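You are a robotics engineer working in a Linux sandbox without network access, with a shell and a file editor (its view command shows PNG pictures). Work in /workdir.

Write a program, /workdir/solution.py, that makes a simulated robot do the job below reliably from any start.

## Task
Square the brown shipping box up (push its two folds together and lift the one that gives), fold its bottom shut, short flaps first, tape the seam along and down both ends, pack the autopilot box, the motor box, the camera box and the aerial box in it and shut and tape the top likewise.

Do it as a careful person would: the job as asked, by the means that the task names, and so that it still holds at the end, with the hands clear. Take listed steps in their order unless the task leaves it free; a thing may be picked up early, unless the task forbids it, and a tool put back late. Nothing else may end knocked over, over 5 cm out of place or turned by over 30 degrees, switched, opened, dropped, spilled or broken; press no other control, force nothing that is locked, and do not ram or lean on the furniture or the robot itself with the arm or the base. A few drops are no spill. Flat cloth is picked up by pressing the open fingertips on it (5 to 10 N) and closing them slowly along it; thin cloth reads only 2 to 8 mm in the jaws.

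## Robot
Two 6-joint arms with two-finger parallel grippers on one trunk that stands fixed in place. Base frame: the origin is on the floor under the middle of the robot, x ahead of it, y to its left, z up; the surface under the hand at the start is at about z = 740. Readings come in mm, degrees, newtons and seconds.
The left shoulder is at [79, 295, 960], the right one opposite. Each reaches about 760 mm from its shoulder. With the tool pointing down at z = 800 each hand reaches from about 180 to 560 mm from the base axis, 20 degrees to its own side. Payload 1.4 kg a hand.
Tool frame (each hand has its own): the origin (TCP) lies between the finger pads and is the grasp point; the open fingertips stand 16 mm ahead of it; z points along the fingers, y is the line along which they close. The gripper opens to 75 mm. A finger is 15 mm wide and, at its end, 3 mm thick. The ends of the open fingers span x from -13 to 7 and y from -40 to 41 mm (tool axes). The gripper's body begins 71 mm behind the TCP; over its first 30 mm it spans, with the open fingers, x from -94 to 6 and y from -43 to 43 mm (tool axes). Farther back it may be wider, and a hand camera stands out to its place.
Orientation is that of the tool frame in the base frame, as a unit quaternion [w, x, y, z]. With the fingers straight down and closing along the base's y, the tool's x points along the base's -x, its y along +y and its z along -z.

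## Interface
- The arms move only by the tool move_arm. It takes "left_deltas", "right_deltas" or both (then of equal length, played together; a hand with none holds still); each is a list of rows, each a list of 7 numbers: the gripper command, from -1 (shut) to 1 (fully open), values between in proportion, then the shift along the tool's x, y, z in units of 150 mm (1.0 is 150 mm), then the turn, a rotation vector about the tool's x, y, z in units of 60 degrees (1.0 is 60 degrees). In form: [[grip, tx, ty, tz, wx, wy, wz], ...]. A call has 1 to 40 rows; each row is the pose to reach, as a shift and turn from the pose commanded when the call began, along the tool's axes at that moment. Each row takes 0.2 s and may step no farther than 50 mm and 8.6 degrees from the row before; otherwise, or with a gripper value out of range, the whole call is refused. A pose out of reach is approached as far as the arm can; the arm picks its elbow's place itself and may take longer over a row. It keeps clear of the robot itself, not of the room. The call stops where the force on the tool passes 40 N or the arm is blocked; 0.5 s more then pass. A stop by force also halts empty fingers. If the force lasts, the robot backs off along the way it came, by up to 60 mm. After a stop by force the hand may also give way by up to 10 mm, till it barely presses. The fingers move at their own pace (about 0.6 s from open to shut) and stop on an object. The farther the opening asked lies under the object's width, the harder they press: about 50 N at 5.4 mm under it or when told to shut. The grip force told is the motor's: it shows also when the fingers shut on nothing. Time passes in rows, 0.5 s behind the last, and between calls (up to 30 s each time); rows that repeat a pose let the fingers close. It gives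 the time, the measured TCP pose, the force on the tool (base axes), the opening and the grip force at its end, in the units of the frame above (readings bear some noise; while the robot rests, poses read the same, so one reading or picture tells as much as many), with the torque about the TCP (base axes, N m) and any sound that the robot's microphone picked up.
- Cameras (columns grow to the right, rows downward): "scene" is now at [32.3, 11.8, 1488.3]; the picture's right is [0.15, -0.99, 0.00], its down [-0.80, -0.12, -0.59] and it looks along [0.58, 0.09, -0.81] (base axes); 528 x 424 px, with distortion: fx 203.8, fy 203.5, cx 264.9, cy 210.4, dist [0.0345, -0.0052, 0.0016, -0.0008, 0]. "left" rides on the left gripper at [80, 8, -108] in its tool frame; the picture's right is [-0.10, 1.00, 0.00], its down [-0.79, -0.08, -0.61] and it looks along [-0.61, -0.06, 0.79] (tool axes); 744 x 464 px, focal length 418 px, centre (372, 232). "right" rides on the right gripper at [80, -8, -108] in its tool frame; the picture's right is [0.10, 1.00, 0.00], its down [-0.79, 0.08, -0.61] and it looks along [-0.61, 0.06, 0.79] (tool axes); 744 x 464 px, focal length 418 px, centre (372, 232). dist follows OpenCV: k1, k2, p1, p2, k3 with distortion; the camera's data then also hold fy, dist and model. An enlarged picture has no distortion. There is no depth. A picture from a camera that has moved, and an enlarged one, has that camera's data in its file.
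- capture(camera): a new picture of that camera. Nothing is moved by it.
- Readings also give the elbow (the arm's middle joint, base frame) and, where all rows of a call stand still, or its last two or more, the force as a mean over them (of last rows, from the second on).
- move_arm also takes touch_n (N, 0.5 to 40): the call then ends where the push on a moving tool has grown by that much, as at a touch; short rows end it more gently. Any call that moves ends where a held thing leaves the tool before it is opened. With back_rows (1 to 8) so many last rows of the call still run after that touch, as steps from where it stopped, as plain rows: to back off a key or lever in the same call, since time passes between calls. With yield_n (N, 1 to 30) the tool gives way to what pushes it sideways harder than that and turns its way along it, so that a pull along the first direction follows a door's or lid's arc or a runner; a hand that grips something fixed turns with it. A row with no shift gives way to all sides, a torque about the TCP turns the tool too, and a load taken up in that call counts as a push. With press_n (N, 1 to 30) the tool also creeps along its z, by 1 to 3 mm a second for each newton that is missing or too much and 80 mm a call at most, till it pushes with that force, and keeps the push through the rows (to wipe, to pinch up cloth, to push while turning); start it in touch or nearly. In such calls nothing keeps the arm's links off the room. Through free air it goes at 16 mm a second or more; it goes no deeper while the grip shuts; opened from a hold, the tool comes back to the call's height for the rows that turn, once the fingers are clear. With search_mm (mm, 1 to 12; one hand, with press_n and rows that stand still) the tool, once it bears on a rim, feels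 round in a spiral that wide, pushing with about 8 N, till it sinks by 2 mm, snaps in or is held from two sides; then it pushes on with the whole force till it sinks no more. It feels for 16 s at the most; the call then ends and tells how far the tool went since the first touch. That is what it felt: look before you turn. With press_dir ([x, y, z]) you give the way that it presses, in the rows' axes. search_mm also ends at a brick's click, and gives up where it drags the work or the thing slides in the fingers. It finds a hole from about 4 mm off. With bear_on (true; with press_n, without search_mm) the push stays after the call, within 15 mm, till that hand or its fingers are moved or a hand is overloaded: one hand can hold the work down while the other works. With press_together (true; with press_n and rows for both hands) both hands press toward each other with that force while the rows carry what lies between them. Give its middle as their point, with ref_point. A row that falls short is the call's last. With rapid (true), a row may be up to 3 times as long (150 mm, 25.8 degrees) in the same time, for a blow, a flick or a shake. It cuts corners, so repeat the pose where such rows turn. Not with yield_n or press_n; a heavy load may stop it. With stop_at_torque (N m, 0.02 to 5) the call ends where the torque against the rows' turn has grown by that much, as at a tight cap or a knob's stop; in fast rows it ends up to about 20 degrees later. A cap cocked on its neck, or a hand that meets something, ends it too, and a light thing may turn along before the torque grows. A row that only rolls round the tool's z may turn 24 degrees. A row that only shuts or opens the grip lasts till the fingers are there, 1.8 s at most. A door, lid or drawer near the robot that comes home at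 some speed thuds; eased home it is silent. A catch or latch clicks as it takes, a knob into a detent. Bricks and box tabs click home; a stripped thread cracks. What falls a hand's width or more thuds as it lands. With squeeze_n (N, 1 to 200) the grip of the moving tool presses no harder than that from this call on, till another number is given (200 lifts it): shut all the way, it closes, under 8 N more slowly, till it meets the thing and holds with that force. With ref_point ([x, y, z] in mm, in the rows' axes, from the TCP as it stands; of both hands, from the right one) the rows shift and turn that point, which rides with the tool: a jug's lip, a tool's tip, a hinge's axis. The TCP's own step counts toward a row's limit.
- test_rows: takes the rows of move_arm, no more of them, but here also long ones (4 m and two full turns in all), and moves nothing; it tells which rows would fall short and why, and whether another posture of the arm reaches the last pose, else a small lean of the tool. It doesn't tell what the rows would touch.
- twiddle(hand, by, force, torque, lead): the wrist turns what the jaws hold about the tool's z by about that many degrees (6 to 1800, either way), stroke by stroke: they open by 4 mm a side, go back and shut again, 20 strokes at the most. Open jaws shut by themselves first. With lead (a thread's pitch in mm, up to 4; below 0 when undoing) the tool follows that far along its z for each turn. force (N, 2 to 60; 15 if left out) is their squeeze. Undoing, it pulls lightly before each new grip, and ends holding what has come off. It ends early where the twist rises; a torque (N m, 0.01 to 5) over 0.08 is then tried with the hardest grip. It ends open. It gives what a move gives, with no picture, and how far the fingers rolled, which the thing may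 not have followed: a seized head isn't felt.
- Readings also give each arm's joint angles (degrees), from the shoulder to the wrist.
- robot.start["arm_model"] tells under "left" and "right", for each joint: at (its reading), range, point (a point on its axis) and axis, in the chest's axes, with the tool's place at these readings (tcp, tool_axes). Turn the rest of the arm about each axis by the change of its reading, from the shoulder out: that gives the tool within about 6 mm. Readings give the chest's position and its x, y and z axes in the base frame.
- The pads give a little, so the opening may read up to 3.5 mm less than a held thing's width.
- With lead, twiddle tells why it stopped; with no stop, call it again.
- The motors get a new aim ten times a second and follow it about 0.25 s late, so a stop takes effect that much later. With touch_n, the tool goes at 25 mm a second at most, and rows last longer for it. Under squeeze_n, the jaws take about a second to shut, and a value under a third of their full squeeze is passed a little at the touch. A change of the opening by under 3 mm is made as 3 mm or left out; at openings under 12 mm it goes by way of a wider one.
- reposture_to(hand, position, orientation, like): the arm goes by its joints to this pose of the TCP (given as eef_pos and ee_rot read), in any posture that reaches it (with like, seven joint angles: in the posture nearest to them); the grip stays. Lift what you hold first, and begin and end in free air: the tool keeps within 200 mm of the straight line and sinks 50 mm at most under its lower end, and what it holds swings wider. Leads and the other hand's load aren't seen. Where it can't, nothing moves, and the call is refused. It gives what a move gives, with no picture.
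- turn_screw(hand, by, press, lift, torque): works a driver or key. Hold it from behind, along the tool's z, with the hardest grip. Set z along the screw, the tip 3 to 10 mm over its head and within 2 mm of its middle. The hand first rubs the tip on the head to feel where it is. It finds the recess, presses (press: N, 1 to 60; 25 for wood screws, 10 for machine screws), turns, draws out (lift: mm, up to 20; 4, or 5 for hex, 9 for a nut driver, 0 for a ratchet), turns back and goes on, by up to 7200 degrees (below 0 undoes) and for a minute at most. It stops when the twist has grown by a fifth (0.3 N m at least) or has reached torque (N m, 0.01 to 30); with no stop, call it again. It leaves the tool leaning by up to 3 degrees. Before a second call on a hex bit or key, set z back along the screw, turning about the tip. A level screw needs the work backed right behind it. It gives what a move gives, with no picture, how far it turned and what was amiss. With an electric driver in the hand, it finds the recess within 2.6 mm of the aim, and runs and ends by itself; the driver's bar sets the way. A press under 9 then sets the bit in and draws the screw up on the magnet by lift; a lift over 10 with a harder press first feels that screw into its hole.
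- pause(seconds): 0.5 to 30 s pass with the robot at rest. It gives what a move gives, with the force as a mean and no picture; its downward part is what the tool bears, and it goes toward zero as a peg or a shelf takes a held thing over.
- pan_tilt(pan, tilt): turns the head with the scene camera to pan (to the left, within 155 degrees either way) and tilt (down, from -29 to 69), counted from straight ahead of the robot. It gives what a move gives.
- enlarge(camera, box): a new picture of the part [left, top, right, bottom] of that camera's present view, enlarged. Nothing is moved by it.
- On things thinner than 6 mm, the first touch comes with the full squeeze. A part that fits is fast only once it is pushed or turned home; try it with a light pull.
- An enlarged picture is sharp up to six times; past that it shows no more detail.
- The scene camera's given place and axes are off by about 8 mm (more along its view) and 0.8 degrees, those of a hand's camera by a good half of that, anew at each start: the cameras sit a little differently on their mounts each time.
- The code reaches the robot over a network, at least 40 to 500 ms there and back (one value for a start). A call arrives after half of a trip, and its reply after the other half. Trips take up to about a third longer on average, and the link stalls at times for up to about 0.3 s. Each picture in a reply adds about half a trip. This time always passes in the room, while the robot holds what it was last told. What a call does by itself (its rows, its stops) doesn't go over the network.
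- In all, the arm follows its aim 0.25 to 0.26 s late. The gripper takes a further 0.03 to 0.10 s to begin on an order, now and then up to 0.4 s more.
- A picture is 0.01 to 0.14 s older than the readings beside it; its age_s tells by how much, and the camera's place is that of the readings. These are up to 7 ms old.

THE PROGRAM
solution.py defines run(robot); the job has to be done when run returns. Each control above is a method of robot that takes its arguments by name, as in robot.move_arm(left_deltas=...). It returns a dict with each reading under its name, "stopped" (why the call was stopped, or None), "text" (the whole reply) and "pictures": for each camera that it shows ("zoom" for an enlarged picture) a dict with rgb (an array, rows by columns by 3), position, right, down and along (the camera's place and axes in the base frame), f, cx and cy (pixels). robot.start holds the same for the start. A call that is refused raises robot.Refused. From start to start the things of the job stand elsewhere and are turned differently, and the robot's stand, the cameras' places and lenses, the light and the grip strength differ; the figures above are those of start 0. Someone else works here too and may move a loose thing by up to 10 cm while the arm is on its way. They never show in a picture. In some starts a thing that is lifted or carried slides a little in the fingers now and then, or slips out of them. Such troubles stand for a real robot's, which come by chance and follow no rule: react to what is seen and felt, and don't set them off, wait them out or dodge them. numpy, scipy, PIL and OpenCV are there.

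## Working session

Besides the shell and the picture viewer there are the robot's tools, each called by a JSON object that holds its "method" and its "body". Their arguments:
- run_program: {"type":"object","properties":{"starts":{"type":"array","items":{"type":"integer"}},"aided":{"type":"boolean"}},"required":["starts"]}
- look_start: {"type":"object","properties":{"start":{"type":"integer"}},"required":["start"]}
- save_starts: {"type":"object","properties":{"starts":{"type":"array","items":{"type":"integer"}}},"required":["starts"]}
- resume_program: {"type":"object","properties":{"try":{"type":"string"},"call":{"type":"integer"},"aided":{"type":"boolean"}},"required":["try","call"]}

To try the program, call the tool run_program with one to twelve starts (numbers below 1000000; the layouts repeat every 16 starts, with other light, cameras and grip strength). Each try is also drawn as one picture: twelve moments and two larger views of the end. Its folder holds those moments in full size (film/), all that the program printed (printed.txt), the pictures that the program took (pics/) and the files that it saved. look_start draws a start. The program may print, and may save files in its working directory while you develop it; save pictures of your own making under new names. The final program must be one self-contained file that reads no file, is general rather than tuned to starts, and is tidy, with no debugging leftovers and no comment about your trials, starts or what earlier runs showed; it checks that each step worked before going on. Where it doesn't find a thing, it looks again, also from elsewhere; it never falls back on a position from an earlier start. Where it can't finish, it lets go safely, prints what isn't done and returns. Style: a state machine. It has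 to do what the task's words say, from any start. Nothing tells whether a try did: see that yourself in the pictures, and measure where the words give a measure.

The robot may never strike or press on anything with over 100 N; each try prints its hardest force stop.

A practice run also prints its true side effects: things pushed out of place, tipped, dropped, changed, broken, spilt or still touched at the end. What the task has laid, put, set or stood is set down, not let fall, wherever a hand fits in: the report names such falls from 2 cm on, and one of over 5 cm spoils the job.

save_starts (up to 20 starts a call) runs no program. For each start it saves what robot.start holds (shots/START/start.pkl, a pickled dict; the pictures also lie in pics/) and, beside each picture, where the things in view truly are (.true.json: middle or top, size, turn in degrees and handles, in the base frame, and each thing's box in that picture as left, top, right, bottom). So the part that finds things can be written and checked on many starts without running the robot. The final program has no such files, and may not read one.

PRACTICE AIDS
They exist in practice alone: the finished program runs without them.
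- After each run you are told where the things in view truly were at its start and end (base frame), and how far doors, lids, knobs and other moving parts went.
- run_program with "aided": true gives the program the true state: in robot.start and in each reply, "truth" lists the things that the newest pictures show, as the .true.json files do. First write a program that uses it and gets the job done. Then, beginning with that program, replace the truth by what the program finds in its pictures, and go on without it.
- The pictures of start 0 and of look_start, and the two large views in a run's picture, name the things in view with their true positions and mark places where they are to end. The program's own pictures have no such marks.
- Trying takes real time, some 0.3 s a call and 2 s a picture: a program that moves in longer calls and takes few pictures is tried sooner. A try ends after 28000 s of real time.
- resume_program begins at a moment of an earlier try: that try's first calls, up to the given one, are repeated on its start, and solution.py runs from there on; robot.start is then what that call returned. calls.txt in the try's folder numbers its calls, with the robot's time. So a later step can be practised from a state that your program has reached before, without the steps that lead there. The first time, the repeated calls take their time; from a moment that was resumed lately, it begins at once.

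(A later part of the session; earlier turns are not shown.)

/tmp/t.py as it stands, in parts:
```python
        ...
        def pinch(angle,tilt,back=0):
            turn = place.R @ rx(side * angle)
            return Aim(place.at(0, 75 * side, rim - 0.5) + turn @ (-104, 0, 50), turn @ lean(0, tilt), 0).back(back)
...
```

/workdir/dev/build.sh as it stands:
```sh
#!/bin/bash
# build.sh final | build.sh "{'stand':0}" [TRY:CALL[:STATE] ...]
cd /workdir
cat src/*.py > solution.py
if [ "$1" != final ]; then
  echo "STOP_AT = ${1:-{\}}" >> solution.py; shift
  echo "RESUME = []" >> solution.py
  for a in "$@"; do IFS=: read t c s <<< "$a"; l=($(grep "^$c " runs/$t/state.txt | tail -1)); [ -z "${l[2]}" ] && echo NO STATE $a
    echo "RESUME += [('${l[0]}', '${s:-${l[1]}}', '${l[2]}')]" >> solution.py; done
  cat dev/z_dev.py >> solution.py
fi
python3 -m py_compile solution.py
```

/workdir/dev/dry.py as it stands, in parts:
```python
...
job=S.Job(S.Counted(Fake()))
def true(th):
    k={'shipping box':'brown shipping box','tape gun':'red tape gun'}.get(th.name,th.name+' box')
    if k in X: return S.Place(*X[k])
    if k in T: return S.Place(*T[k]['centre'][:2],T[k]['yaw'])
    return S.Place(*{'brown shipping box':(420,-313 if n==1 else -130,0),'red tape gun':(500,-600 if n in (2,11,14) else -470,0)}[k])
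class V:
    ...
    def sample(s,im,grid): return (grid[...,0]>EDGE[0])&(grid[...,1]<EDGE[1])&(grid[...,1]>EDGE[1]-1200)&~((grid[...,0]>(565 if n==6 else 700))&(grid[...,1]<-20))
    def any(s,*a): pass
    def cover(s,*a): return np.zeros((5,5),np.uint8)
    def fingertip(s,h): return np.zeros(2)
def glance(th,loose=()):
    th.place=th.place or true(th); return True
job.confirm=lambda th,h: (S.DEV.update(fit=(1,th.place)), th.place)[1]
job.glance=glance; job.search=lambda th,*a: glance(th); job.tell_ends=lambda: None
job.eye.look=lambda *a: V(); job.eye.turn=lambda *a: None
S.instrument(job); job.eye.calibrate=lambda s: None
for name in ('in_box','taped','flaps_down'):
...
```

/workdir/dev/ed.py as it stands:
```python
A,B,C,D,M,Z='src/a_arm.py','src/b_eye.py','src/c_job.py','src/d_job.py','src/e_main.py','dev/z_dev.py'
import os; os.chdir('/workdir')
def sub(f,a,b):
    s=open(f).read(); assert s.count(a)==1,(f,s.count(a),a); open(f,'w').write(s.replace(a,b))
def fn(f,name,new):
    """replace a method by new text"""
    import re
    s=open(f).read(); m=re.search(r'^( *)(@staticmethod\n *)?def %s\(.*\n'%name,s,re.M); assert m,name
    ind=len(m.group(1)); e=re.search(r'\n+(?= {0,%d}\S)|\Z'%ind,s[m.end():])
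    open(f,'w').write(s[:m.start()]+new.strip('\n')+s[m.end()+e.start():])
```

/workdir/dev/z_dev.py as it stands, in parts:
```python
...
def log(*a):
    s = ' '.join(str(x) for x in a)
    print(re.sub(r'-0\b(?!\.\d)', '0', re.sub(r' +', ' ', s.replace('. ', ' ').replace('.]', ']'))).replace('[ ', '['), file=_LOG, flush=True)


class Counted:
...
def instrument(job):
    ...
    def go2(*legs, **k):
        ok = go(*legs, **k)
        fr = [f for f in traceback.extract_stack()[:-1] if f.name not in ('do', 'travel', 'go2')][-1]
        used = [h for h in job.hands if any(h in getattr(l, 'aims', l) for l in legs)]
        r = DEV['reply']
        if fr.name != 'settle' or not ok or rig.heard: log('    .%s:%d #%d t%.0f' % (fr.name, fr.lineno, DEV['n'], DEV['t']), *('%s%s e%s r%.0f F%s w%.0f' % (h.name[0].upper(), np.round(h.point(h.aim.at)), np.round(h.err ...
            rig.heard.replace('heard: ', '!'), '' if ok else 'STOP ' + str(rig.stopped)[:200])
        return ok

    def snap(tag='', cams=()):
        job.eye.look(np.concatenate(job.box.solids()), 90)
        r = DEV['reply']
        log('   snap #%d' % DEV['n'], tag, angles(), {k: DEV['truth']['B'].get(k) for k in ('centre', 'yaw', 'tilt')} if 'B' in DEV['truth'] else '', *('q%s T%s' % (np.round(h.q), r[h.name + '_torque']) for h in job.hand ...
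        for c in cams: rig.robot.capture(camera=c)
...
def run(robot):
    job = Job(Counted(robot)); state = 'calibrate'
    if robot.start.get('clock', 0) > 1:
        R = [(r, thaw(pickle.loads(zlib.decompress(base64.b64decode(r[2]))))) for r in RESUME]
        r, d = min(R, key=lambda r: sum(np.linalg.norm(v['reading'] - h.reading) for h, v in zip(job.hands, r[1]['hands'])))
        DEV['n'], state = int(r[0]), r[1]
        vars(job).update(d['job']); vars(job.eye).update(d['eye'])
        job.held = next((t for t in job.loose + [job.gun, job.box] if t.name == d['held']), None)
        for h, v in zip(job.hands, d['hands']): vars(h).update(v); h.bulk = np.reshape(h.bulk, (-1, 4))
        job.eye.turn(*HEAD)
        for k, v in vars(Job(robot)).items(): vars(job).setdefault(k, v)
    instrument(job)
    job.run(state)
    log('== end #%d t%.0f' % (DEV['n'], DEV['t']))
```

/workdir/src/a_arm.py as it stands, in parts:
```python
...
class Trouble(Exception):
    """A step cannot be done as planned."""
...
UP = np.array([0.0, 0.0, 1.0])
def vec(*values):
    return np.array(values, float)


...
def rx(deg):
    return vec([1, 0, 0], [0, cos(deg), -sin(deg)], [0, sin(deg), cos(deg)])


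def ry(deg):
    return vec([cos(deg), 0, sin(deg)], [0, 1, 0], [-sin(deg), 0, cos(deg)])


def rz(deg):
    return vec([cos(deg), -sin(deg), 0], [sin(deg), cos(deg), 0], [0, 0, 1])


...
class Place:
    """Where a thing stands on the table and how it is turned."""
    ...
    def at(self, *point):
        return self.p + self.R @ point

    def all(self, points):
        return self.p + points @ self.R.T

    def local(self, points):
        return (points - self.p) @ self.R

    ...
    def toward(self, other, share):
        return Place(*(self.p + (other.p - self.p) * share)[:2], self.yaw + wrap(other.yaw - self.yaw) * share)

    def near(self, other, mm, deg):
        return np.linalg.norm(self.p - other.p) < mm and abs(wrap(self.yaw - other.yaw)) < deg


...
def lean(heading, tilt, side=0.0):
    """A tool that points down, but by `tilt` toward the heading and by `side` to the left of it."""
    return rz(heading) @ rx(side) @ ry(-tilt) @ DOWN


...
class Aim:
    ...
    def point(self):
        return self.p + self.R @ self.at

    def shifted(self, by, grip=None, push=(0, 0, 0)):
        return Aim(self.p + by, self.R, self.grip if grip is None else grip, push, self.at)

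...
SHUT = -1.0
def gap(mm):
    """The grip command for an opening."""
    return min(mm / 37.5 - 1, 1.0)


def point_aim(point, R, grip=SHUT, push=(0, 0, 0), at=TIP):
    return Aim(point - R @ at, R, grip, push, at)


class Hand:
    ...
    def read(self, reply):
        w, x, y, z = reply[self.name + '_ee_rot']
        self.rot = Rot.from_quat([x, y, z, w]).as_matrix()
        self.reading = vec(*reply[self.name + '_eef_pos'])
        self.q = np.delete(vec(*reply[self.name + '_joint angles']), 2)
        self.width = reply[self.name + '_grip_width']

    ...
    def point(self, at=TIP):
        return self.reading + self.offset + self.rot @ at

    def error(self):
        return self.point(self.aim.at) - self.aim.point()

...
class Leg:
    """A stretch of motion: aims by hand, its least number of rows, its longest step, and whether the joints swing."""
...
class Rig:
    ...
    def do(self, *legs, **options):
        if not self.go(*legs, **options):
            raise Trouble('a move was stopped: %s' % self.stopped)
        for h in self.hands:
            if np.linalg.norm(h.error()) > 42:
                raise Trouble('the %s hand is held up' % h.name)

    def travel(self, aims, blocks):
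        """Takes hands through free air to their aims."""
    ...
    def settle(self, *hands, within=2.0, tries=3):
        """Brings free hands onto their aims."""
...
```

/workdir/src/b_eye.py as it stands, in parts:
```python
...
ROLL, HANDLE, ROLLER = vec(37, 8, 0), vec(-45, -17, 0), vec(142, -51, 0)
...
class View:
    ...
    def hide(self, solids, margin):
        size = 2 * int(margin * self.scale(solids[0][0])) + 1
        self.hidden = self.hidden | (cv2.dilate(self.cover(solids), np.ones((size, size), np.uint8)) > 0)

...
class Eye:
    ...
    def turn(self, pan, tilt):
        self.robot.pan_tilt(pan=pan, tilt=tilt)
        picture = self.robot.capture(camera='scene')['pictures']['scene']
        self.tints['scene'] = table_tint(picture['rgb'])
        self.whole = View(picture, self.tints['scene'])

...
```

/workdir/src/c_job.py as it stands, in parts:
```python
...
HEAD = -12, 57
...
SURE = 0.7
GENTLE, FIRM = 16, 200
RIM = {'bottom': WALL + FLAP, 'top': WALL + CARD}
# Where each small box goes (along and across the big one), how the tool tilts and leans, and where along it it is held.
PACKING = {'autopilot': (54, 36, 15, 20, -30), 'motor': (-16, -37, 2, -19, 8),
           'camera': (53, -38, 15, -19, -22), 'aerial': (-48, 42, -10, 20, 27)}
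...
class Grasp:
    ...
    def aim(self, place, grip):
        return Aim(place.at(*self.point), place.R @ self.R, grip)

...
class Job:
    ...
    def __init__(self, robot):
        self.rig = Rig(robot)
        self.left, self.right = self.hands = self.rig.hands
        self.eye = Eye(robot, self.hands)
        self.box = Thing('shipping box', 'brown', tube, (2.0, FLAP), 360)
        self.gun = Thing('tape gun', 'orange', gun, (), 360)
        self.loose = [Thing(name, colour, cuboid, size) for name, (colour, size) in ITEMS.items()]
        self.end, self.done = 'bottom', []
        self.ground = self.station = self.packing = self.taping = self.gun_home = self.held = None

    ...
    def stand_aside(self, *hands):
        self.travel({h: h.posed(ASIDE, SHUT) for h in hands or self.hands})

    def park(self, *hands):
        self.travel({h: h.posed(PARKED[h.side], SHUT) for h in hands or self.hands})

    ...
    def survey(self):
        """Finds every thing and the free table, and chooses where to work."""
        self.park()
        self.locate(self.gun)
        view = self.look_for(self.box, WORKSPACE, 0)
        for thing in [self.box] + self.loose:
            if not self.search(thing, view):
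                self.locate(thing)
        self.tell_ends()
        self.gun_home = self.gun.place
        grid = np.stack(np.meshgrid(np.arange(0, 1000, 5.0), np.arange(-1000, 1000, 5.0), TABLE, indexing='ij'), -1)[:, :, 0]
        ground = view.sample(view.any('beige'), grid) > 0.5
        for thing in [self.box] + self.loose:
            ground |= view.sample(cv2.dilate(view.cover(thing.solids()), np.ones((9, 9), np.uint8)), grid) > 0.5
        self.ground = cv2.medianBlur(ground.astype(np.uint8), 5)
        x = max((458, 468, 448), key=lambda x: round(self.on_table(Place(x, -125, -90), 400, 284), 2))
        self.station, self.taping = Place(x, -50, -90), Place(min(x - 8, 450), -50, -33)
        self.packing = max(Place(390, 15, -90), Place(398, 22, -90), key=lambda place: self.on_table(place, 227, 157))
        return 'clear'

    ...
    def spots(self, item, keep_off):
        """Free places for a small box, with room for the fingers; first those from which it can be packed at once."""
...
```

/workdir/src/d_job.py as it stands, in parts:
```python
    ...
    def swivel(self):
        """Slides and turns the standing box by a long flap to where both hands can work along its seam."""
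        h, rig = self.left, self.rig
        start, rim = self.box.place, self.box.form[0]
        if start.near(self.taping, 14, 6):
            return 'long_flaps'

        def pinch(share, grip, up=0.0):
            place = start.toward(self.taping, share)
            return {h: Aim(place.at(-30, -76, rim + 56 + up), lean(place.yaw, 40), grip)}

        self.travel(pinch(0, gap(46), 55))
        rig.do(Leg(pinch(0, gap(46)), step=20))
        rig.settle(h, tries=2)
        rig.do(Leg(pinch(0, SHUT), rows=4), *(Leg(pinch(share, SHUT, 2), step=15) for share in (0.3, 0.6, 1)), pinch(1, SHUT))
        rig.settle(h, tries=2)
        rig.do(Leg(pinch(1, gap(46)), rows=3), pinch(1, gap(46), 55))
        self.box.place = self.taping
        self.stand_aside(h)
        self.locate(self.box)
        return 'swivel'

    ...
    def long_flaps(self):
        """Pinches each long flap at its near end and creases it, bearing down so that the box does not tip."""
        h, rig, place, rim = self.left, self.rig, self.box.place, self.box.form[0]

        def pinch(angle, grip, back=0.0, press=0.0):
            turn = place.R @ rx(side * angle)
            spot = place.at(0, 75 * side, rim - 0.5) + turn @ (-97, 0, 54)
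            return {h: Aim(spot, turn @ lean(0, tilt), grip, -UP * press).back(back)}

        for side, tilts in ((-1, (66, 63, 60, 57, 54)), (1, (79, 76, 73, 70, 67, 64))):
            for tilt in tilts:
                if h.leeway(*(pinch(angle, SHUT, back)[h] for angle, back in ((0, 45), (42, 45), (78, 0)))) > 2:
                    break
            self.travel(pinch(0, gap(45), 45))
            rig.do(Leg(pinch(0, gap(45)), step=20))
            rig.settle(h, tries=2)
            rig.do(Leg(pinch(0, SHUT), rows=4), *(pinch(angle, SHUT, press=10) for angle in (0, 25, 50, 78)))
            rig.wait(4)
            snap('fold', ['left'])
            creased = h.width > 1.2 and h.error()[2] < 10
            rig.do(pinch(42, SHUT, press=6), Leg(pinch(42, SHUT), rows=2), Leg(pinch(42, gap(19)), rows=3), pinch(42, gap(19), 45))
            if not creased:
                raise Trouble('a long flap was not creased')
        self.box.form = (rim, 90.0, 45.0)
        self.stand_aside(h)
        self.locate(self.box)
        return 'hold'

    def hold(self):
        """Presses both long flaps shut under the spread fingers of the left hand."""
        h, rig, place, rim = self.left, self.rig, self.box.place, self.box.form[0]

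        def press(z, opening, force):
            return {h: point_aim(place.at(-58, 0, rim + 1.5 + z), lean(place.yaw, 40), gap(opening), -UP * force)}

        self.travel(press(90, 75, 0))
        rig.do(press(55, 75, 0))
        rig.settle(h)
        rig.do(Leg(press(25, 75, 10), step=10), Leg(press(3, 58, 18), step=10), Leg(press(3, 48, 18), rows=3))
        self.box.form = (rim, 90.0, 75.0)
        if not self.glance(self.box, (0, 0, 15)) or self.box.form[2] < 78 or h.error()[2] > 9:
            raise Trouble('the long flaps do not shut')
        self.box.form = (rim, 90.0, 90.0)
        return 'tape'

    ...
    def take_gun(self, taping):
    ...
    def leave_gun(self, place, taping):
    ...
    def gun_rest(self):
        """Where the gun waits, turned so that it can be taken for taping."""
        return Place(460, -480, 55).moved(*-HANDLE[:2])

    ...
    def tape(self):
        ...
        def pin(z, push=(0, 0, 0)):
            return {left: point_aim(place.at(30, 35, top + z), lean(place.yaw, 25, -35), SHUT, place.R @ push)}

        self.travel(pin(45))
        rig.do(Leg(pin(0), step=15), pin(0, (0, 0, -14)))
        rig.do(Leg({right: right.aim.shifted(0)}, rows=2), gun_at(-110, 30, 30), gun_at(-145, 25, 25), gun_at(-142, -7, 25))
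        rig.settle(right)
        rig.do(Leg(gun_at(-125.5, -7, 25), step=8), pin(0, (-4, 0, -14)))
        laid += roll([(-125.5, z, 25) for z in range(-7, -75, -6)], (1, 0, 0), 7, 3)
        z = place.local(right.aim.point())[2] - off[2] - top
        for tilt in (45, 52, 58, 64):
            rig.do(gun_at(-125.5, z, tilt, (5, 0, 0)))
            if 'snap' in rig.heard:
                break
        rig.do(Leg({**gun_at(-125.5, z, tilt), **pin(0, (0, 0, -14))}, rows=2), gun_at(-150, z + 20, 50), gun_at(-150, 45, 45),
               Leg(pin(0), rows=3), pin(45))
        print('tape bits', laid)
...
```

```bash
cd /workdir; python3 - <<'E'
exec(open('/workdir/dev/ed.py').read())
sub(D,"turn @ (-97, 0, 54)","turn @ (-104, 0, 51)")
sub(D,"((-1, (66, 63, 60, 57, 54)), (1, (79, 76, 73, 70, 67, 64)))","((-1, range(72, 55, -2)), (1, range(80, 59, -2)))")
sub(D,"((0, 45), (42, 45), (78, 0))","((0, 38), (42, 38), (74, 0))")
sub(D,"pinch(0, gap(45), 45))","pinch(0, gap(45), 38))")
sub(D,"(0, 25, 50, 78)","(0, 25, 50, 74)")
sub(D,"pinch(42, gap(19), 45))","pinch(42, gap(19), 38))")
sub(D,"h.error()[2] < 10\n","h.error()[2] < 28\n")
sub(D,"Leg(press(25, 75, 10), step=10), Leg(press(3, 58, 18), step=10), Leg(press(3, 48, 18), rows=3))","Leg(press(38, 75, 5), step=10), Leg(press(24, 58, 12), step=7), Leg(press(3, 46, 18), step=7),\n               Leg(press(3, 46, 18), rows=3))")
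sub(C,"        self.station, self.taping = Place(x, -50, -90), Place(min(x - 8, 450), -50, -33)\n","""        self.station = Place(x, -50, -90)
        self.taping = {'bottom': Place(min(x - 8, 450), -50, -33), 'top': Place(x - 8, -115, -36)}
""")
sub(D,'''        start, rim = self.box.place, self.box.form[0]
        if start.near(self.taping, 14, 6):''','''        start, rim, goal = self.box.place, self.box.form[0], self.taping[self.end]
        if start.near(goal, 14, 6):''')
sub(D,"start.toward(self.taping, share)","start.toward(goal, share)")
sub(D,"self.box.place = self.taping\n","self.box.place = goal\n")
sub(D,"place.at(30, 35, top + z), lean(place.yaw, 25, -35)","place.at(15, 40, top + z), lean(place.yaw - 42, 45)")
sub(D,"[(-125.5, z, 25) for z in range(-7, -75, -6)]","[(-125.5, z, 24 - z / 6) for z in range(-7, -75, -6)]")
sub(Z,"        job.eye.turn(*HEAD)\n","        job.eye.turn(*HEAD)\n        if not isinstance(job.taping, dict): job.taping = {'bottom': job.taping, 'top': Place(450, -115, -36)}\n")
sub('dev/dry.py',"S.instrument(job);","S.instrument(job); S.snap=lambda *a: None;")
sub('dev/dry.py',"    th.place=th.place or true(th); return True","    th.place=th.place or true(th)\n    if loose==(0,0,15): th.form=th.form[:2]+(90.,)\n    return True")
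sub('dev/dry.py',"    def any(s,*a): pass","    def any(s,*a): pass\n    def hide(s,*a): pass")
E
dev/build.sh "{'!':0}"; (python3 dev/dry.py 6 &  python3 dev/dry.py 7; wait) | cut -c1-500;  dev/build.sh "{'lay':0,'!':0}" 057_start3:169
```

```text
tape bits 18
tape bits 18
7 cpu 6 t 704 calls 276 clear clear clear clear drag drag square cs overbend cs stand sh ready_gun swivel swivel lo hold tape lay stand pack pack pack pack pack sh swivel swivel lo hold tape stow_gun stow_gun finish
tape bits 18
tape bits 18
6 cpu 6 t 735 calls 284 clear clear clear clear clear drag drag square cs overbend cs stand sh ready_gun swivel swivel lo hold tape lay stand pack pack pack pack pack sh swivel swivel lo hold tape stow_gun stow_gun finish
```

{"method": "resume_program", "body": {"try": "057_start3", "call": 169, "aided": true}}

```text
start 3: the program ran to its end; ended at 430 s after 66 calls; force stops 0; side effects: spares carton back bottom is still touched; spares gun is still touched; picture: runs/060_start3/film.png
truly, at the start (base frame, mm): brown shipping box middle [433.0, -64.0, 742.0], turned -90.0 degrees; autopilot box middle [334.0, 151.0, 755.0], turned 113.0 degrees; brown shipping box inside top [389.0, -64.0, 818.0], turned -90.0 degrees; motor box middle [576.0, 230.0, 760.0], turned 79.0 degrees; camera box middle [478.0, 144.0, 757.0], turned 5.0 degrees; aerial box middle [615.0, 132.0, 755.0], turned -86.0 degrees; brown shipping box front bottom flap middle [344.0, -64.0, 742.0], turned to 0.0 degrees (shut 90.0, open 0.0); brown shipping box left bottom flap middle [348.0, -29.0, 748.0], turned to 0.0 degrees (shut 90.0, open 0.0); brown shipping box back bottom flap middle [344.0, -214.0, 751.0], turned to 0.0 degrees (shut 90.0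, open 0.0); brown shipping box left wall middle [433.0, -29.0, 748.0], turned to 2.0 degrees (shut 90.0, open 0.0); brown shipping box back wall middle [433.0, -214.0, 751.0], turned to 178.0 degrees (shut 90.0, open 0.0); brown shipping box left top flap middle [518.0, -29.0, 748.0], turned to 0.0 degrees (shut 90.0, open 0.0); brown shipping box front top flap middle [522.0, -64.0, 742.0], turned to 0.0 degrees (shut 90.0, open 0.0); brown shipping box back top flap middle [522.0, -214.0, 751.0], turned to 0.0 degrees (shut 90.0, open 0.0)
truly, at the end (base frame, mm): brown shipping box middle [408.0, -111.0, 866.0], turned -27.0 degrees; autopilot box middle [309.0, 259.0, 755.0], turned 91.0 degrees; camera box middle [310.0, 353.0, 757.0], turned -89.0 degrees; aerial box middle [394.0, 291.0, 755.0], turned 91.0 degrees; brown shipping box left bottom flap middle [380.0, -12.0, 910.0], turned to 94.3 degrees (shut 90.0, open 0.0); red tape gun middle [457.0, -50.0, 1080.0], turned -31.0 degrees; brown shipping box left wall middle [347.0, 7.0, 866.0], turned to 87.5 degrees (shut 90.0, open 0.0); brown shipping box front bottom flap middle [426.0, -77.0, 917.0], turned to 90.4 degrees (shut 90.0, open 0.0); brown shipping box back bottom flap middle [466.0, -11.0, 917.0], turned to 90.4 degrees (shut 90.0, open 0.0); brown shipping box back wall middle [484.0, 23.0, 866.0], turned to 92.5 degrees (shut 90.0, open 0.0); brown shipping box left top flap middle [347.0, 7.0, 781.0], turned to 0.4 degrees (shut 90.0, open 0.0); brown shipping box right bottom flap middle [512.0, -76.0, 913.0], turned to 91.0 degrees (shut 90.0, open 0.0); brown shipping box front top flap middle [408.0, -110.0, 778.0], turned to 1.0 degrees (shut 90.0, open 0.0); brown shipping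 box right wall middle [546.0, -95.0, 866.0], turned to 87.5 degrees (shut 90.0, open 0.0)
truly, parts that move: brown shipping box front bottom flap turns from 90 (shut) to 0 (open) degrees: 0 at the start, 0 to 90.4 on the way, 90.4 at the end; brown shipping box left bottom flap turns from 90 (shut) to 0 (open) degrees: 0 at the start, 0 to 94.5 on the way, 94.3 at the end; brown shipping box back bottom flap turns from 90 (shut) to 0 (open) degrees: 0 at the start, 0 to 90.4 on the way, 90.4 at the end; brown shipping box left wall turns from 90 (shut) to 0 (open) degrees: 2 at the start, 2 to 88.8 on the way, 87.5 at the end; brown shipping box back wall turns from 90 (shut) to 0 (open) degrees: 178 at the start, 91.2 to 178 on the way, 92.5 at the end; brown shipping box left top flap turns from 90 (shut) to 0 (open) degrees: 0 at the start, 0 to 0.5 on the way, 0.4 at the end; brown shipping box front top flap turns from 90 (shut) to 0 (open) degrees: 0 at the start, -0.4 to 1.3 on the way, 1 at the end; brown shipping box back top flap turns from 90 (shut) to 0 (open) degrees: 0 at the start, 0 to 1.2 on the way, 0.9 at the end
```

```bash
cd /workdir; cut -c1-150 runs/060_start3/log.txt | head -100
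```

```text
== long_flaps #171 t320
 .long_flaps:1238 #172 t324 L[306 -52 973] e[-1 0 -2] r0 F[0 2 2] w45 
 .long_flaps:1239 #173 t325 L[339 -68 961] e[-1 1 -2] r1 F[-2 3 0] w45 
 .long_flaps:1241 #175 t331 L[361 -31 936] e[1 0 6] r2 F[-1 0 4] w3 
 snap #177 fold front_b=72 leftW=89 left_b=94 right_b=90 {'centre': [410.0, -106.0, 875.0], 'yaw': -28.0, 'tilt': 93}
 .long_flaps:1245 #179 t339 L[327 -19 965] e[1 -1 5] r1 F[2 -2 0] w19 
 .long_flaps:1238 #180 t341 L[379 80 972] e[2 0 1] r0 F[0 -2 1] w45 
 .long_flaps:1239 #181 t343 L[411 63 962] e[0 0 -3] r1 F[-2 1 1] w45 
 .long_flaps:1241 #183 t348 L[390 19 936] e[1 -3 6] r3 F[-1 1 3] w3 
 snap #185 fold back_b=70 front_b=40 leftW=87 left_b=94 right_b=90 {'centre': [408.0, -113.0, 869.0], 'yaw': -28.0, 'tilt': 90}
 .long_flaps:1245 #187 t356 L[359 47 960] e[-1 -1 2] r1 F[3 -2 -2] w19 
 .stand_aside:750 #188 t361 L[304 416 997] e[0 0 -1] r1 F[0 -2 0] w0 
 see #189 shipping ok [0.84] (448 -43 -25) [177 90 45] err(3 1 3) front_b=40 leftW=88 left_b=94 right_b=90
== hold #189 t361
 .hold:1260 #190 t366 L[396 -20 1006] e[1 -2 -2] r0 F[-2 2 -1] w74 
 .hold:1261 #191 t366 L[397 -22 973] e[2 -4 0] r0 F[1 0 2] w74 
 .hold:1263 #195 t372 L[380 -7 918] e[-15 11 -3] r4 F[-2 2 21] w46 
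 see #196 shipping ok [0.93] (442 -35 -27) [177 90 90] err(-1 7 0) back_b=90 front_b=90 leftW=87 left_b=94 right_b=91
== tape #196 t372
 .park:753 #197 t375 R[80 -526 979] e[0 1 1] r1 F[1 1 -1] w0 
 see #198 tape ok [0.85] (472 -434 55) 
 .take_gun:1287 #199 t379 R[453 -487 811] e[-2 2 -1] r0 F[-2 2 1] w60 
 .take_gun:1289 #203 t383 R[458 -478 754] e[-3 0 1] r0 F[-1 -1 1] w60 
 .take_gun:1292 #206 t387 R[463 -477 754] e[2 1 1] r0 F[-1 0 1] w22 
 .take_gun:1300 #207 t389 R[466 -478 797] e[4 0 3] r1 F[-1 0 -5] w22 
 .tape:1359 #209 t401 R[591 -104 914] e[7 4 15] r3 F[-4 -1 -3] w22 
 .tape:1360 #210 t402 R[578 -99 859] e[4 4 3] r1 F[4 -1 -3] w22 
 .tape:1362 #214 t407 R[571 -104 861] e[17 -12 4] r3 F[5 0 -3] w22 
 .roll:1351 #215 t408 R[563 -99 859] e[9 -7 3] r2 F[10 -4 -2] w22 !rip 
 .roll:1351 #216 t409 R[561 -99 862] e[8 -7 -1] r1 F[11 -4 -4] w22 
 .roll:1351 #217 t410 R[561 -99 864] e[7 -7 -5] r1 F[7 -3 -6] w22 
 .roll:1351 #218 t411 R[561 -99 869] e[7 -7 -6] r1 F[3 -4 -7] w22 !rip 
 .roll:1351 #219 t412 R[561 -100 874] e[7 -7 -6] r1 F[7 -4 -6] w22 
 .roll:1351 #220 t413 R[561 -100 881] e[7 -8 -6] r1 F[6 -4 -7] w22 
 .roll:1351 #221 t414 R[561 -100 886] e[7 -8 -6] r1 F[7 -5 -6] w22 
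 .roll:1351 #222 t414 R[560 -100 892] e[7 -8 -6] r1 F[7 -3 -6] w22 !rip 
 .tape:1365 #223 t417 R[540 -88 930] e[-3 -1 0] r1 F[4 1 -1] w22 
 .roll:1351 #224 t418 R[534 -94 918] e[-9 -7 -13] r3 F[2 1 3] w22 !rip 
 .roll:1351 #225 t419 R[531 -92 918] e[-5 -9 -13] r2 F[5 1 4] w22 
 .roll:1351 #226 t420 R[526 -91 918] e[-3 -12 -13] r2 F[5 1 4] w22 
 .roll:1351 #227 t421 R[520 -89 918] e[-2 -13 -13] r3 F[5 1 5] w22 
 .roll:1351 #228 t422 R[513 -86 918] e[-2 -13 -13] r3 F[3 0 4] w22 !rip 
 .roll:1351 #229 t423 R[507 -82 918] e[-1 -13 -13] r3 F[4 -1 4] w22 
 .roll:1351 #230 t424 R[499 -77 918] e[-1 -12 -13] r2 F[2 0 4] w22 !rip 
 .roll:1351 #231 t425 R[491 -74 918] e[-2 -13 -13] r3 F[2 -1 5] w22 
 .roll:1351 #232 t426 R[484 -71 918] e[-2 -13 -12] r3 F[3 0 5] w22 !rip 
 .roll:1351 #233 t427 R[477 -68 918] e[-2 -14 -13] r3 F[2 -1 4] w22 
 .roll:1351 #234 t428 R[470 -64 918] e[-2 -13 -12] r3 F[2 0 5] w22 !rip 
 TEXT #235 left hand out of reach, approached as far as the arm can: row 5 (row 5: the arm would meet the other arm; short by 25.0 mm and 5.0 degrees)
 .tape:1369 #235 t430 L[383 -11 924] e[9 -104 -47] r1 F[1 -2 4] w46 
!! Trouble the left hand is held up [('tape', 1369), ('do', 363)]
== end #235 t430
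```

```bash
cd /workdir; python3 - <<'E'
exec(open('/workdir/dev/ed.py').read())
fn(D,'tape','''
    # ------------------------------------------------------------ taping

    def roller_aim(self, u, z, pitch, push=(0, 0, 0)):
        """The gun's roller at a spot along the seam and over the top of the box, the gun pitched down by an angle."""
        place = self.box.place
        spot = place.at(u, self.drift, self.box.form[0] + 1.5 + z)
        return {self.right: point_aim(spot, place.R @ ry(pitch) @ rx(90) @ HUNG, SHUT, place.R @ push, self.roller)}

    def ease(self, h):
        self.rig.do(Leg({h: h.aim.shifted(0)}, rows=2))

    def land(self, spot, inward):
        """Sets the roller on the box. Where it meets it early or late tells how the gun sits in the hand."""
        h, rig, normal = self.right, self.rig, self.box.place.R @ inward
        for _ in range(2):
            self.ease(h)
            rig.do(self.roller_aim(*spot - 24 * vec(inward[0], inward[2], 0)))
            rig.settle(h, tries=2)
            rig.do(Leg(self.roller_aim(*spot), step=8), Leg(self.roller_aim(*spot, ROLLING * inward), rows=3))
            self.bits += 'rip' in rig.heard
            late = h.error() @ normal
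            self.roller = self.roller - h.rot.T @ normal * late
            if abs(late) < 6:
                return

    def roll(self, spots, inward, bits, landed=False):
        """Rolls over spots (u, z, pitch) till the tape is heard to have come off the roll so many times in all."""
        if not landed:
            self.land(spots[0], inward)
        for spot in spots[1:]:
            if self.bits >= bits or self.right.error() @ self.box.place.R @ inward > 12:
                break
            self.rig.do(self.roller_aim(*spot, ROLLING * inward))
            self.bits += 'rip' in self.rig.heard
        return self.bits >= bits

    def roll_over(self, spots, inward, bits, drifts=(0, 11, -22)):
        """Rolls a stretch, and again to either side of its line as long as some of it has not taken the tape."""
        first = self.drift
        for drift in drifts:
            self.drift += drift
            if self.roll(spots, inward, bits):
                return True
            self.ease(self.right)
            self.rig.do({self.right: self.right.aim.shifted(-24 * self.box.place.R @ inward)})
        self.drift = first
        return False

    def tape(self):
        """Takes the gun and tapes up the far wall."""
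        self.park(self.right)
        self.take_gun(True)
        self.roller, self.drift, self.bits = (ROLLER - HANDLE) @ HUNG, 0.0, 0
        self.travel(self.roller_aim(160, -20, 85))
        wall = [vec(125.5, z, 85) for z in range(-68, 14, 6)]
        if not self.roll_over(wall, vec(-1, 0, 0), WALL_BITS, (0, 12, -24, 36, -48)):
            raise Trouble('the tape does not take on the far wall')
        self.ease(self.right)
        self.rig.do(self.roller_aim(142, 0, 85), self.roller_aim(138, 38, 85))
        return 'tape_seam'

    def tape_seam(self):
        """Tapes along the seam; the left hand lets go once the tape holds the flaps."""
        left, right, rig, place = self.left, self.right, self.rig, self.box.place
        seam = [vec(u, 12, np.interp(u, [-100, 10], [32, 85])) for u in range(106, -126, -8)]
        if not self.roll_over(seam[:13], -UP, WALL_BITS + 5):
            raise Trouble('the tape does not take on the seam')
        self.ease(left)
        rig.do({left: left.aim.shifted(place.R @ (-45, 25, 25))}, {left: left.aim.shifted(place.R @ (-80, 110, 50), SHUT)})
        self.stand_aside(left)
        reached = place.local(right.aim.point())[0]
        if not self.roll([s for s in seam if s[0] < reached + 4], -UP, WALL_BITS + SEAM_BITS, landed=True):
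            self.ease(right)
            rig.do({right: right.aim.shifted(UP * 24)})
            self.roll_over([s + (7, 0, 0) for s in seam], -UP, WALL_BITS + SEAM_BITS)
        if self.bits < WALL_BITS + SEAM_BITS - 1:
            raise Trouble('the tape does not take on the seam')
        return 'tape_end'

    def tape_end(self):
        """Pins the box, tapes down the near wall, and tips the gun till its blade cuts the tape."""
        left, right, rig, place, top = self.left, self.right, self.rig, self.box.place, self.box.form[0] + 1.5

        def pin(z, push=(0, 0, 0)):
            return {left: point_aim(place.at(15, 40, top + z), lean(place.yaw - 42, 45), SHUT, place.R @ push)}

        self.ease(right)
        rig.do({right: right.aim.shifted(UP * 20)}, self.roller_aim(-150, 30, 25))
        self.travel(pin(45))
        rig.do(Leg(pin(0), step=15), pin(0, (0, 0, -14)), pin(0, (-3, 0, -14)))
        wall = [vec(-125.5, z, 24 - z / 6) for z in range(-9, -72, -6)]
        taped = self.roll_over(wall, vec(1, 0, 0), self.bits + WALL_BITS)
        z, cut = place.local(right.aim.point())[2] - top, False
        for pitch in (45, 52, 58, 64, 70):
            if not cut:
                rig.do(self.roller_aim(-125.5, z, pitch, (5, 0, 0)))
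                cut = 'snap' in rig.heard
        rig.do(Leg({right: right.aim.shifted(0), **pin(0, (0, 0, -14))}, rows=2), self.roller_aim(-152, z + 10, 50),
               self.roller_aim(-152, 45, 45), Leg(pin(0), rows=3), pin(45))
        log('   tape', self.bits, taped, cut, self.drift, self.roller - (ROLLER - HANDLE) @ HUNG)
        self.stand_aside(left)
        self.leave_gun(self.gun_rest(), True)
        if not taped:
            raise Trouble('the tape does not take on the near wall')
        return 'lay' if self.end == 'bottom' else 'stow_gun'
''')
sub(C,"GENTLE, FIRM = 16, 200\n","""GENTLE, FIRM = 16, 200
# The jaws in the axes of the gun as it hangs in them, the roller's push, and in how many bits the tape is heard to unwind.
HUNG, ROLLING, WALL_BITS, SEAM_BITS = lean(0, 17) @ rz(180), 8.5, 3, 12
""")
sub(C,"        self.ground = self.station","        self.roller, self.drift, self.bits = None, 0.0, 0\n        self.ground = self.station")
sub(D,"place.at(-58, 0, rim + 1.5 + z)","place.at(-56, 0, rim + 1.5 + z)")
sub(D,"            snap('fold', ['left'])\n","")
sub(Z,"hold tape lay","hold tape tape_seam tape_end lay")
sub(Z,"        if fr.name != 'settle' or","        if fr.name not in ('settle', 'ease', 'roll') or")
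E
dev/build.sh "{'!':0}"; (python3 dev/dry.py 6 &  python3 dev/dry.py 7; wait) | cut -c1-500;  dev/build.sh "{'pack':0,'!':0}" 060_start3:196
```

```text
7 cpu 6 t 719 calls 288 clear clear clear clear drag drag square cs overbend cs stand sh ready_gun swivel swivel lo hold tape tape_seam tape_end lay stand pack pack pack pack pack sh swivel swivel lo hold tape tape_seam tape_end stow_gun stow_gun finish
6 cpu 6 t 749 calls 296 clear clear clear clear clear drag drag square cs overbend cs stand sh ready_gun swivel swivel lo hold tape tape_seam tape_end lay stand pack pack pack pack pack sh swivel swivel lo hold tape tape_seam tape_end stow_gun stow_gun finish
```

{"method": "resume_program", "body": {"try": "060_start3", "call": 196, "aided": true}}

```text
start 3: the program ran to its end; ended at 556 s after 130 calls; force stops 0; side effects: none; picture: runs/061_start3/film.png
truly, at the start (base frame, mm): brown shipping box middle [433.0, -64.0, 742.0], turned -90.0 degrees; autopilot box middle [334.0, 151.0, 755.0], turned 113.0 degrees; brown shipping box inside top [389.0, -64.0, 818.0], turned -90.0 degrees; motor box middle [576.0, 230.0, 760.0], turned 79.0 degrees; camera box middle [478.0, 144.0, 757.0], turned 5.0 degrees; aerial box middle [615.0, 132.0, 755.0], turned -86.0 degrees; brown shipping box front bottom flap middle [344.0, -64.0, 742.0], turned to 0.0 degrees (shut 90.0, open 0.0); brown shipping box left bottom flap middle [348.0, -29.0, 748.0], turned to 0.0 degrees (shut 90.0, open 0.0); brown shipping box back bottom flap middle [344.0, -214.0, 751.0], turned to 0.0 degrees (shut 90.0, open 0.0); brown shipping box left wall middle [433.0, -29.0, 748.0], turned to 2.0 degrees (shut 90.0, open 0.0); brown shipping box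 back wall middle [433.0, -214.0, 751.0], turned to 178.0 degrees (shut 90.0, open 0.0); brown shipping box left top flap middle [518.0, -29.0, 748.0], turned to 0.0 degrees (shut 90.0, open 0.0); brown shipping box front top flap middle [522.0, -64.0, 742.0], turned to 0.0 degrees (shut 90.0, open 0.0); brown shipping box back top flap middle [522.0, -214.0, 751.0], turned to 0.0 degrees (shut 90.0, open 0.0)
truly, at the end (base frame, mm): brown shipping box middle [423.0, -120.0, 866.0], turned -24.0 degrees; autopilot box middle [309.0, 259.0, 755.0], turned 91.0 degrees; brown shipping box inside top [455.0, -50.0, 911.0], turned -24.0 degrees; motor box middle [576.0, 230.0, 760.0], turned 79.0 degrees; camera box middle [310.0, 353.0, 757.0], turned -89.0 degrees; aerial box middle [394.0, 291.0, 755.0], turned 91.0 degrees; red tape gun middle [479.0, -447.0, 769.0], turned 50.0 degrees; brown shipping box front bottom flap middle [439.0, -86.0, 917.0], turned to 90.4 degrees (shut 90.0, open 0.0); brown shipping box front top flap middle [424.0, -120.0, 778.0], turned to 0.6 degrees (shut 90.0, open 0.0); brown shipping box left bottom flap middle [389.0, -23.0, 910.0], turned to 94.2 degrees (shut 90.0, open 0.0); brown shipping box right bottom flap middle [525.0, -80.0, 913.0], turned to 90.7 degrees (shut 90.0, open 0.0); brown shipping box right wall middle [560.0, -97.0, 866.0], turned to 87.5 degrees (shut 90.0, open 0.0); brown shipping box left wall middle [355.0, -6.0, 866.0], turned to 87.5 degrees (shut 90.0, open 0.0); brown shipping box back bottom flap middle [476.0, -17.0, 917.0], turned to 90.3 degrees (shut 90.0, open 0.0)
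truly, parts that move: brown shipping box front bottom flap turns from 90 (shut) to 0 (open) degrees: 0 at the start, 0 to 90.4 on the way, 90.4 at the end; brown shipping box left bottom flap turns from 90 (shut) to 0 (open) degrees: 0 at the start, 0 to 94.5 on the way, 94.2 at the end; brown shipping box back bottom flap turns from 90 (shut) to 0 (open) degrees: 0 at the start, 0 to 90.4 on the way, 90.3 at the end; brown shipping box left wall turns from 90 (shut) to 0 (open) degrees: 2 at the start, 2 to 88.8 on the way, 87.5 at the end; brown shipping box back wall turns from 90 (shut) to 0 (open) degrees: 178 at the start, 91.2 to 178 on the way, 92.5 at the end; brown shipping box left top flap turns from 90 (shut) to 0 (open) degrees: 0 at the start, 0 to 0.5 on the way, 0.4 at the end; brown shipping box front top flap turns from 90 (shut) to 0 (open) degrees: 0 at the start, -0.4 to 1.4 on the way, 0.6 at the end; brown shipping box back top flap turns from 90 (shut) to 0 (open) degrees: 0 at the start, 0 to 1.2 on the way, 1.2 at the end
```

```bash
cd /workdir; cut -c1-150 runs/061_start3/log.txt | head -100
```

```text
== tape #198 t374
 .park:756 #199 t377 R[80 -526 979] e[0 2 2] r1 F[0 -1 2] w0 
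 see #200 tape ok [0.84] (473 -435 54) 
 .take_gun:1289 #201 t380 R[453 -487 812] e[-2 2 0] r0 F[-5 2 1] w60 
 .take_gun:1291 #205 t385 R[458 -478 756] e[-4 1 2] r1 F[0 0 0] w60 
 .take_gun:1294 #208 t389 R[460 -476 753] e[-2 3 0] r1 F[-2 1 2] w22 
 .take_gun:1302 #209 t390 R[465 -478 795] e[3 1 2] r1 F[2 -3 -5] w22 
 .tape:1386 #211 t403 R[590 -101 911] e[5 7 13] r2 F[-4 0 -6] w22 
 .land:1349 #213 t405 R[580 -102 856] e[5 1 5] r1 F[7 0 -3] w22 
 .land:1351 #216 t410 R[560 -98 854] e[7 -6 3] r1 F[12 -4 -3] w22 !rip 
 .land:1349 #218 t412 R[577 -104 855] e[2 -1 4] r1 F[-6 0 -6] w22 
 .land:1351 #220 t416 R[554 -93 851] e[0 0 0] r1 F[12 -4 -3] w22 
 .roll:1365 #225 t421 R[550 -95 873] e[-4 -3 -8] r2 F[7 -5 -6] w22 !rip 
 .roll:1365 #229 t425 R[548 -95 896] e[-6 -3 -9] r2 F[7 -5 -6] w22 !rip 
 .tape:1391 #231 t428 R[570 -99 961] e[5 -1 4] r1 F[-8 -1 -9] w22 
== tape_seam #231 t428
 .land:1349 #233 t430 R[534 -83 948] e[-2 0 -6] r2 F[6 0 -2] w22 
 .land:1351 #236 t434 R[529 -86 919] e[-8 -3 -11] r2 F[6 1 4] w22 !rip 
 .land:1349 #238 t436 R[538 -83 958] e[2 1 3] r1 F[-3 -1 -7] w22 
 .land:1351 #241 t440 R[538 -83 929] e[1 0 -1] r0 F[3 0 7] w22 
 .roll:1365 #245 t444 R[529 -78 930] e[21 -9 -1] r4 F[0 -1 3] w22 !rip 
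 .roll:1365 #248 t447 R[510 -68 930] e[23 -10 0] r4 F[4 0 6] w22 !rip 
 .roll:1365 #250 t448 R[495 -61 930] e[22 -10 0] r4 F[4 0 5] w22 !rip 
 .roll_over:1377 #255 t454 R[451 -40 950] e[0 0 -4] r0 F[-3 0 -6] w22 
 .land:1349 #257 t456 R[543 -76 950] e[1 -2 -5] r0 F[-6 0 -7] w22 
 .land:1351 #260 t460 R[542 -75 931] e[1 -1 0] r0 F[3 0 9] w22 
 .roll_over:1377 #274 t474 R[457 -28 959] e[1 2 4] r0 F[-6 -3 -7] w22 
 .land:1349 #276 t476 R[532 -96 953] e[0 -3 -2] r0 F[-7 -1 -8] w22 
 .land:1351 #278 t480 R[533 -93 930] e[1 0 0] r0 F[0 -1 4] w22 !snap, rip 
 .tape_seam:1401 #280 t483 L[369 119 975] e[-6 3 3] r1 F[2 -2 1] w0 
 .stand_aside:753 #281 t486 L[303 415 1001] e[-1 -1 4] r1 F[-2 -2 -2] w0 
 .roll:1365 #283 t488 R[527 -88 931] e[10 -2 0] r2 F[2 0 4] w22 !rip 
 .roll:1365 #286 t490 R[509 -78 931] e[13 -3 0] r2 F[3 -1 4] w22 !rip 
 .roll:1365 #288 t492 R[494 -70 931] e[12 -3 0] r2 F[3 0 5] w22 !rip 
 .roll:1365 #291 t495 R[472 -61 931] e[12 -4 0] r2 F[3 -1 4] w22 !rip 
 .roll:1365 #293 t497 R[459 -52 931] e[13 -3 0] r2 F[2 0 5] w22 !rip 
 .roll:1365 #294 t498 R[446 -49 930] e[7 -3 0] r2 F[4 0 6] w22 !rip 
 .roll:1365 #297 t501 R[421 -39 929] e[4 -4 -1] r1 F[3 1 6] w22 !rip 
== tape_end #297 t501
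 .tape_end:1420 #299 t504 R[303 24 950] e[0 1 2] r1 F[0 -1 -2] w22 !snap 
 .tape_end:1421 #300 t508 L[474 -5 962] e[0 1 -1] r0 F[-6 3 -1] w0 
 .tape_end:1422 #301 t511 L[469 -7 919] e[-5 0 1] r1 F[0 1 16] w0 
 .land:1349 #303 t513 R[303 23 910] e[-1 0 0] r1 F[-1 0 -1] w22 
 .land:1351 #304 t515 R[336 -9 918] e[11 -21 8] r5 F[-5 3 -6] w22 !rip 
 .land:1349 #306 t517 R[304 21 911] e[0 -2 2] r1 F[1 -3 -5] w22 
 .land:1351 #308 t520 R[330 8 913] e[4 -5 3] r1 F[-6 3 -5] w22 
 .roll:1365 #311 t523 R[332 6 901] e[6 -6 10] r2 F[-7 4 -2] w22 !rip 
 .roll:1365 #314 t526 R[332 5 882] e[7 -7 9] r3 F[-8 3 -2] w22 !rip 
 .tape_end:1428 #315 t528 R[335 6 879] e[10 -6 6] r2 F[-4 2 -7] w22 
 .tape_end:1428 #316 t528 R[336 9 880] e[11 -3 7] r2 F[-3 3 -6] w22 !snap 
 .tape_end:1430 #317 t532 L[472 -8 961] e[-1 -2 -2] r1 F[-1 0 -2] w0 R[302 29 967] e[0 5 3] r1 F[0 0 -7] w22 
 tape 18 True True -11.0 [-34.3 17 -12.1]
 .stand_aside:753 #318 t535 L[305 418 997] e[1 2 0] r0 F[4 2 1] w0 
 .leave_gun:1307 #320 t546 R[459 -475 800] e[-3 2 7] r2 F[-3 2 -4] w22 
 .leave_gun:1309 #322 t548 R[465 -477 759] e[3 0 6] r1 F[0 -1 -2] w22 
 .leave_gun:1312 #323 t551 R[456 -491 818] e[3 -2 -4] r1 F[0 1 -2] w60 
 .stand_aside:753 #324 t555 R[306 -416 1001] e[0 0 2] r0 F[1 -1 2] w0 
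== lay #324 t555
 .stand_aside:753 #325 t556 L[304 418 997] e[0 2 -1] r0 F[2 1 1] w0 R[306 -416 1001] e[0 0 2] r0 F[2 0 1] w0 
 see #326 shipping ok [0.84, 0.84] (460 -50 -22) [177 90 90] err(5 0 2) back_b=90 front_b=90 leftW=88 left_b=94 right_b=91
!! Trouble the left hand finds no way to [285 -96 852] [('lay', 1165), ('travel', 750), ('travel', 370), ('route', 277)]
== end #326 t556
```

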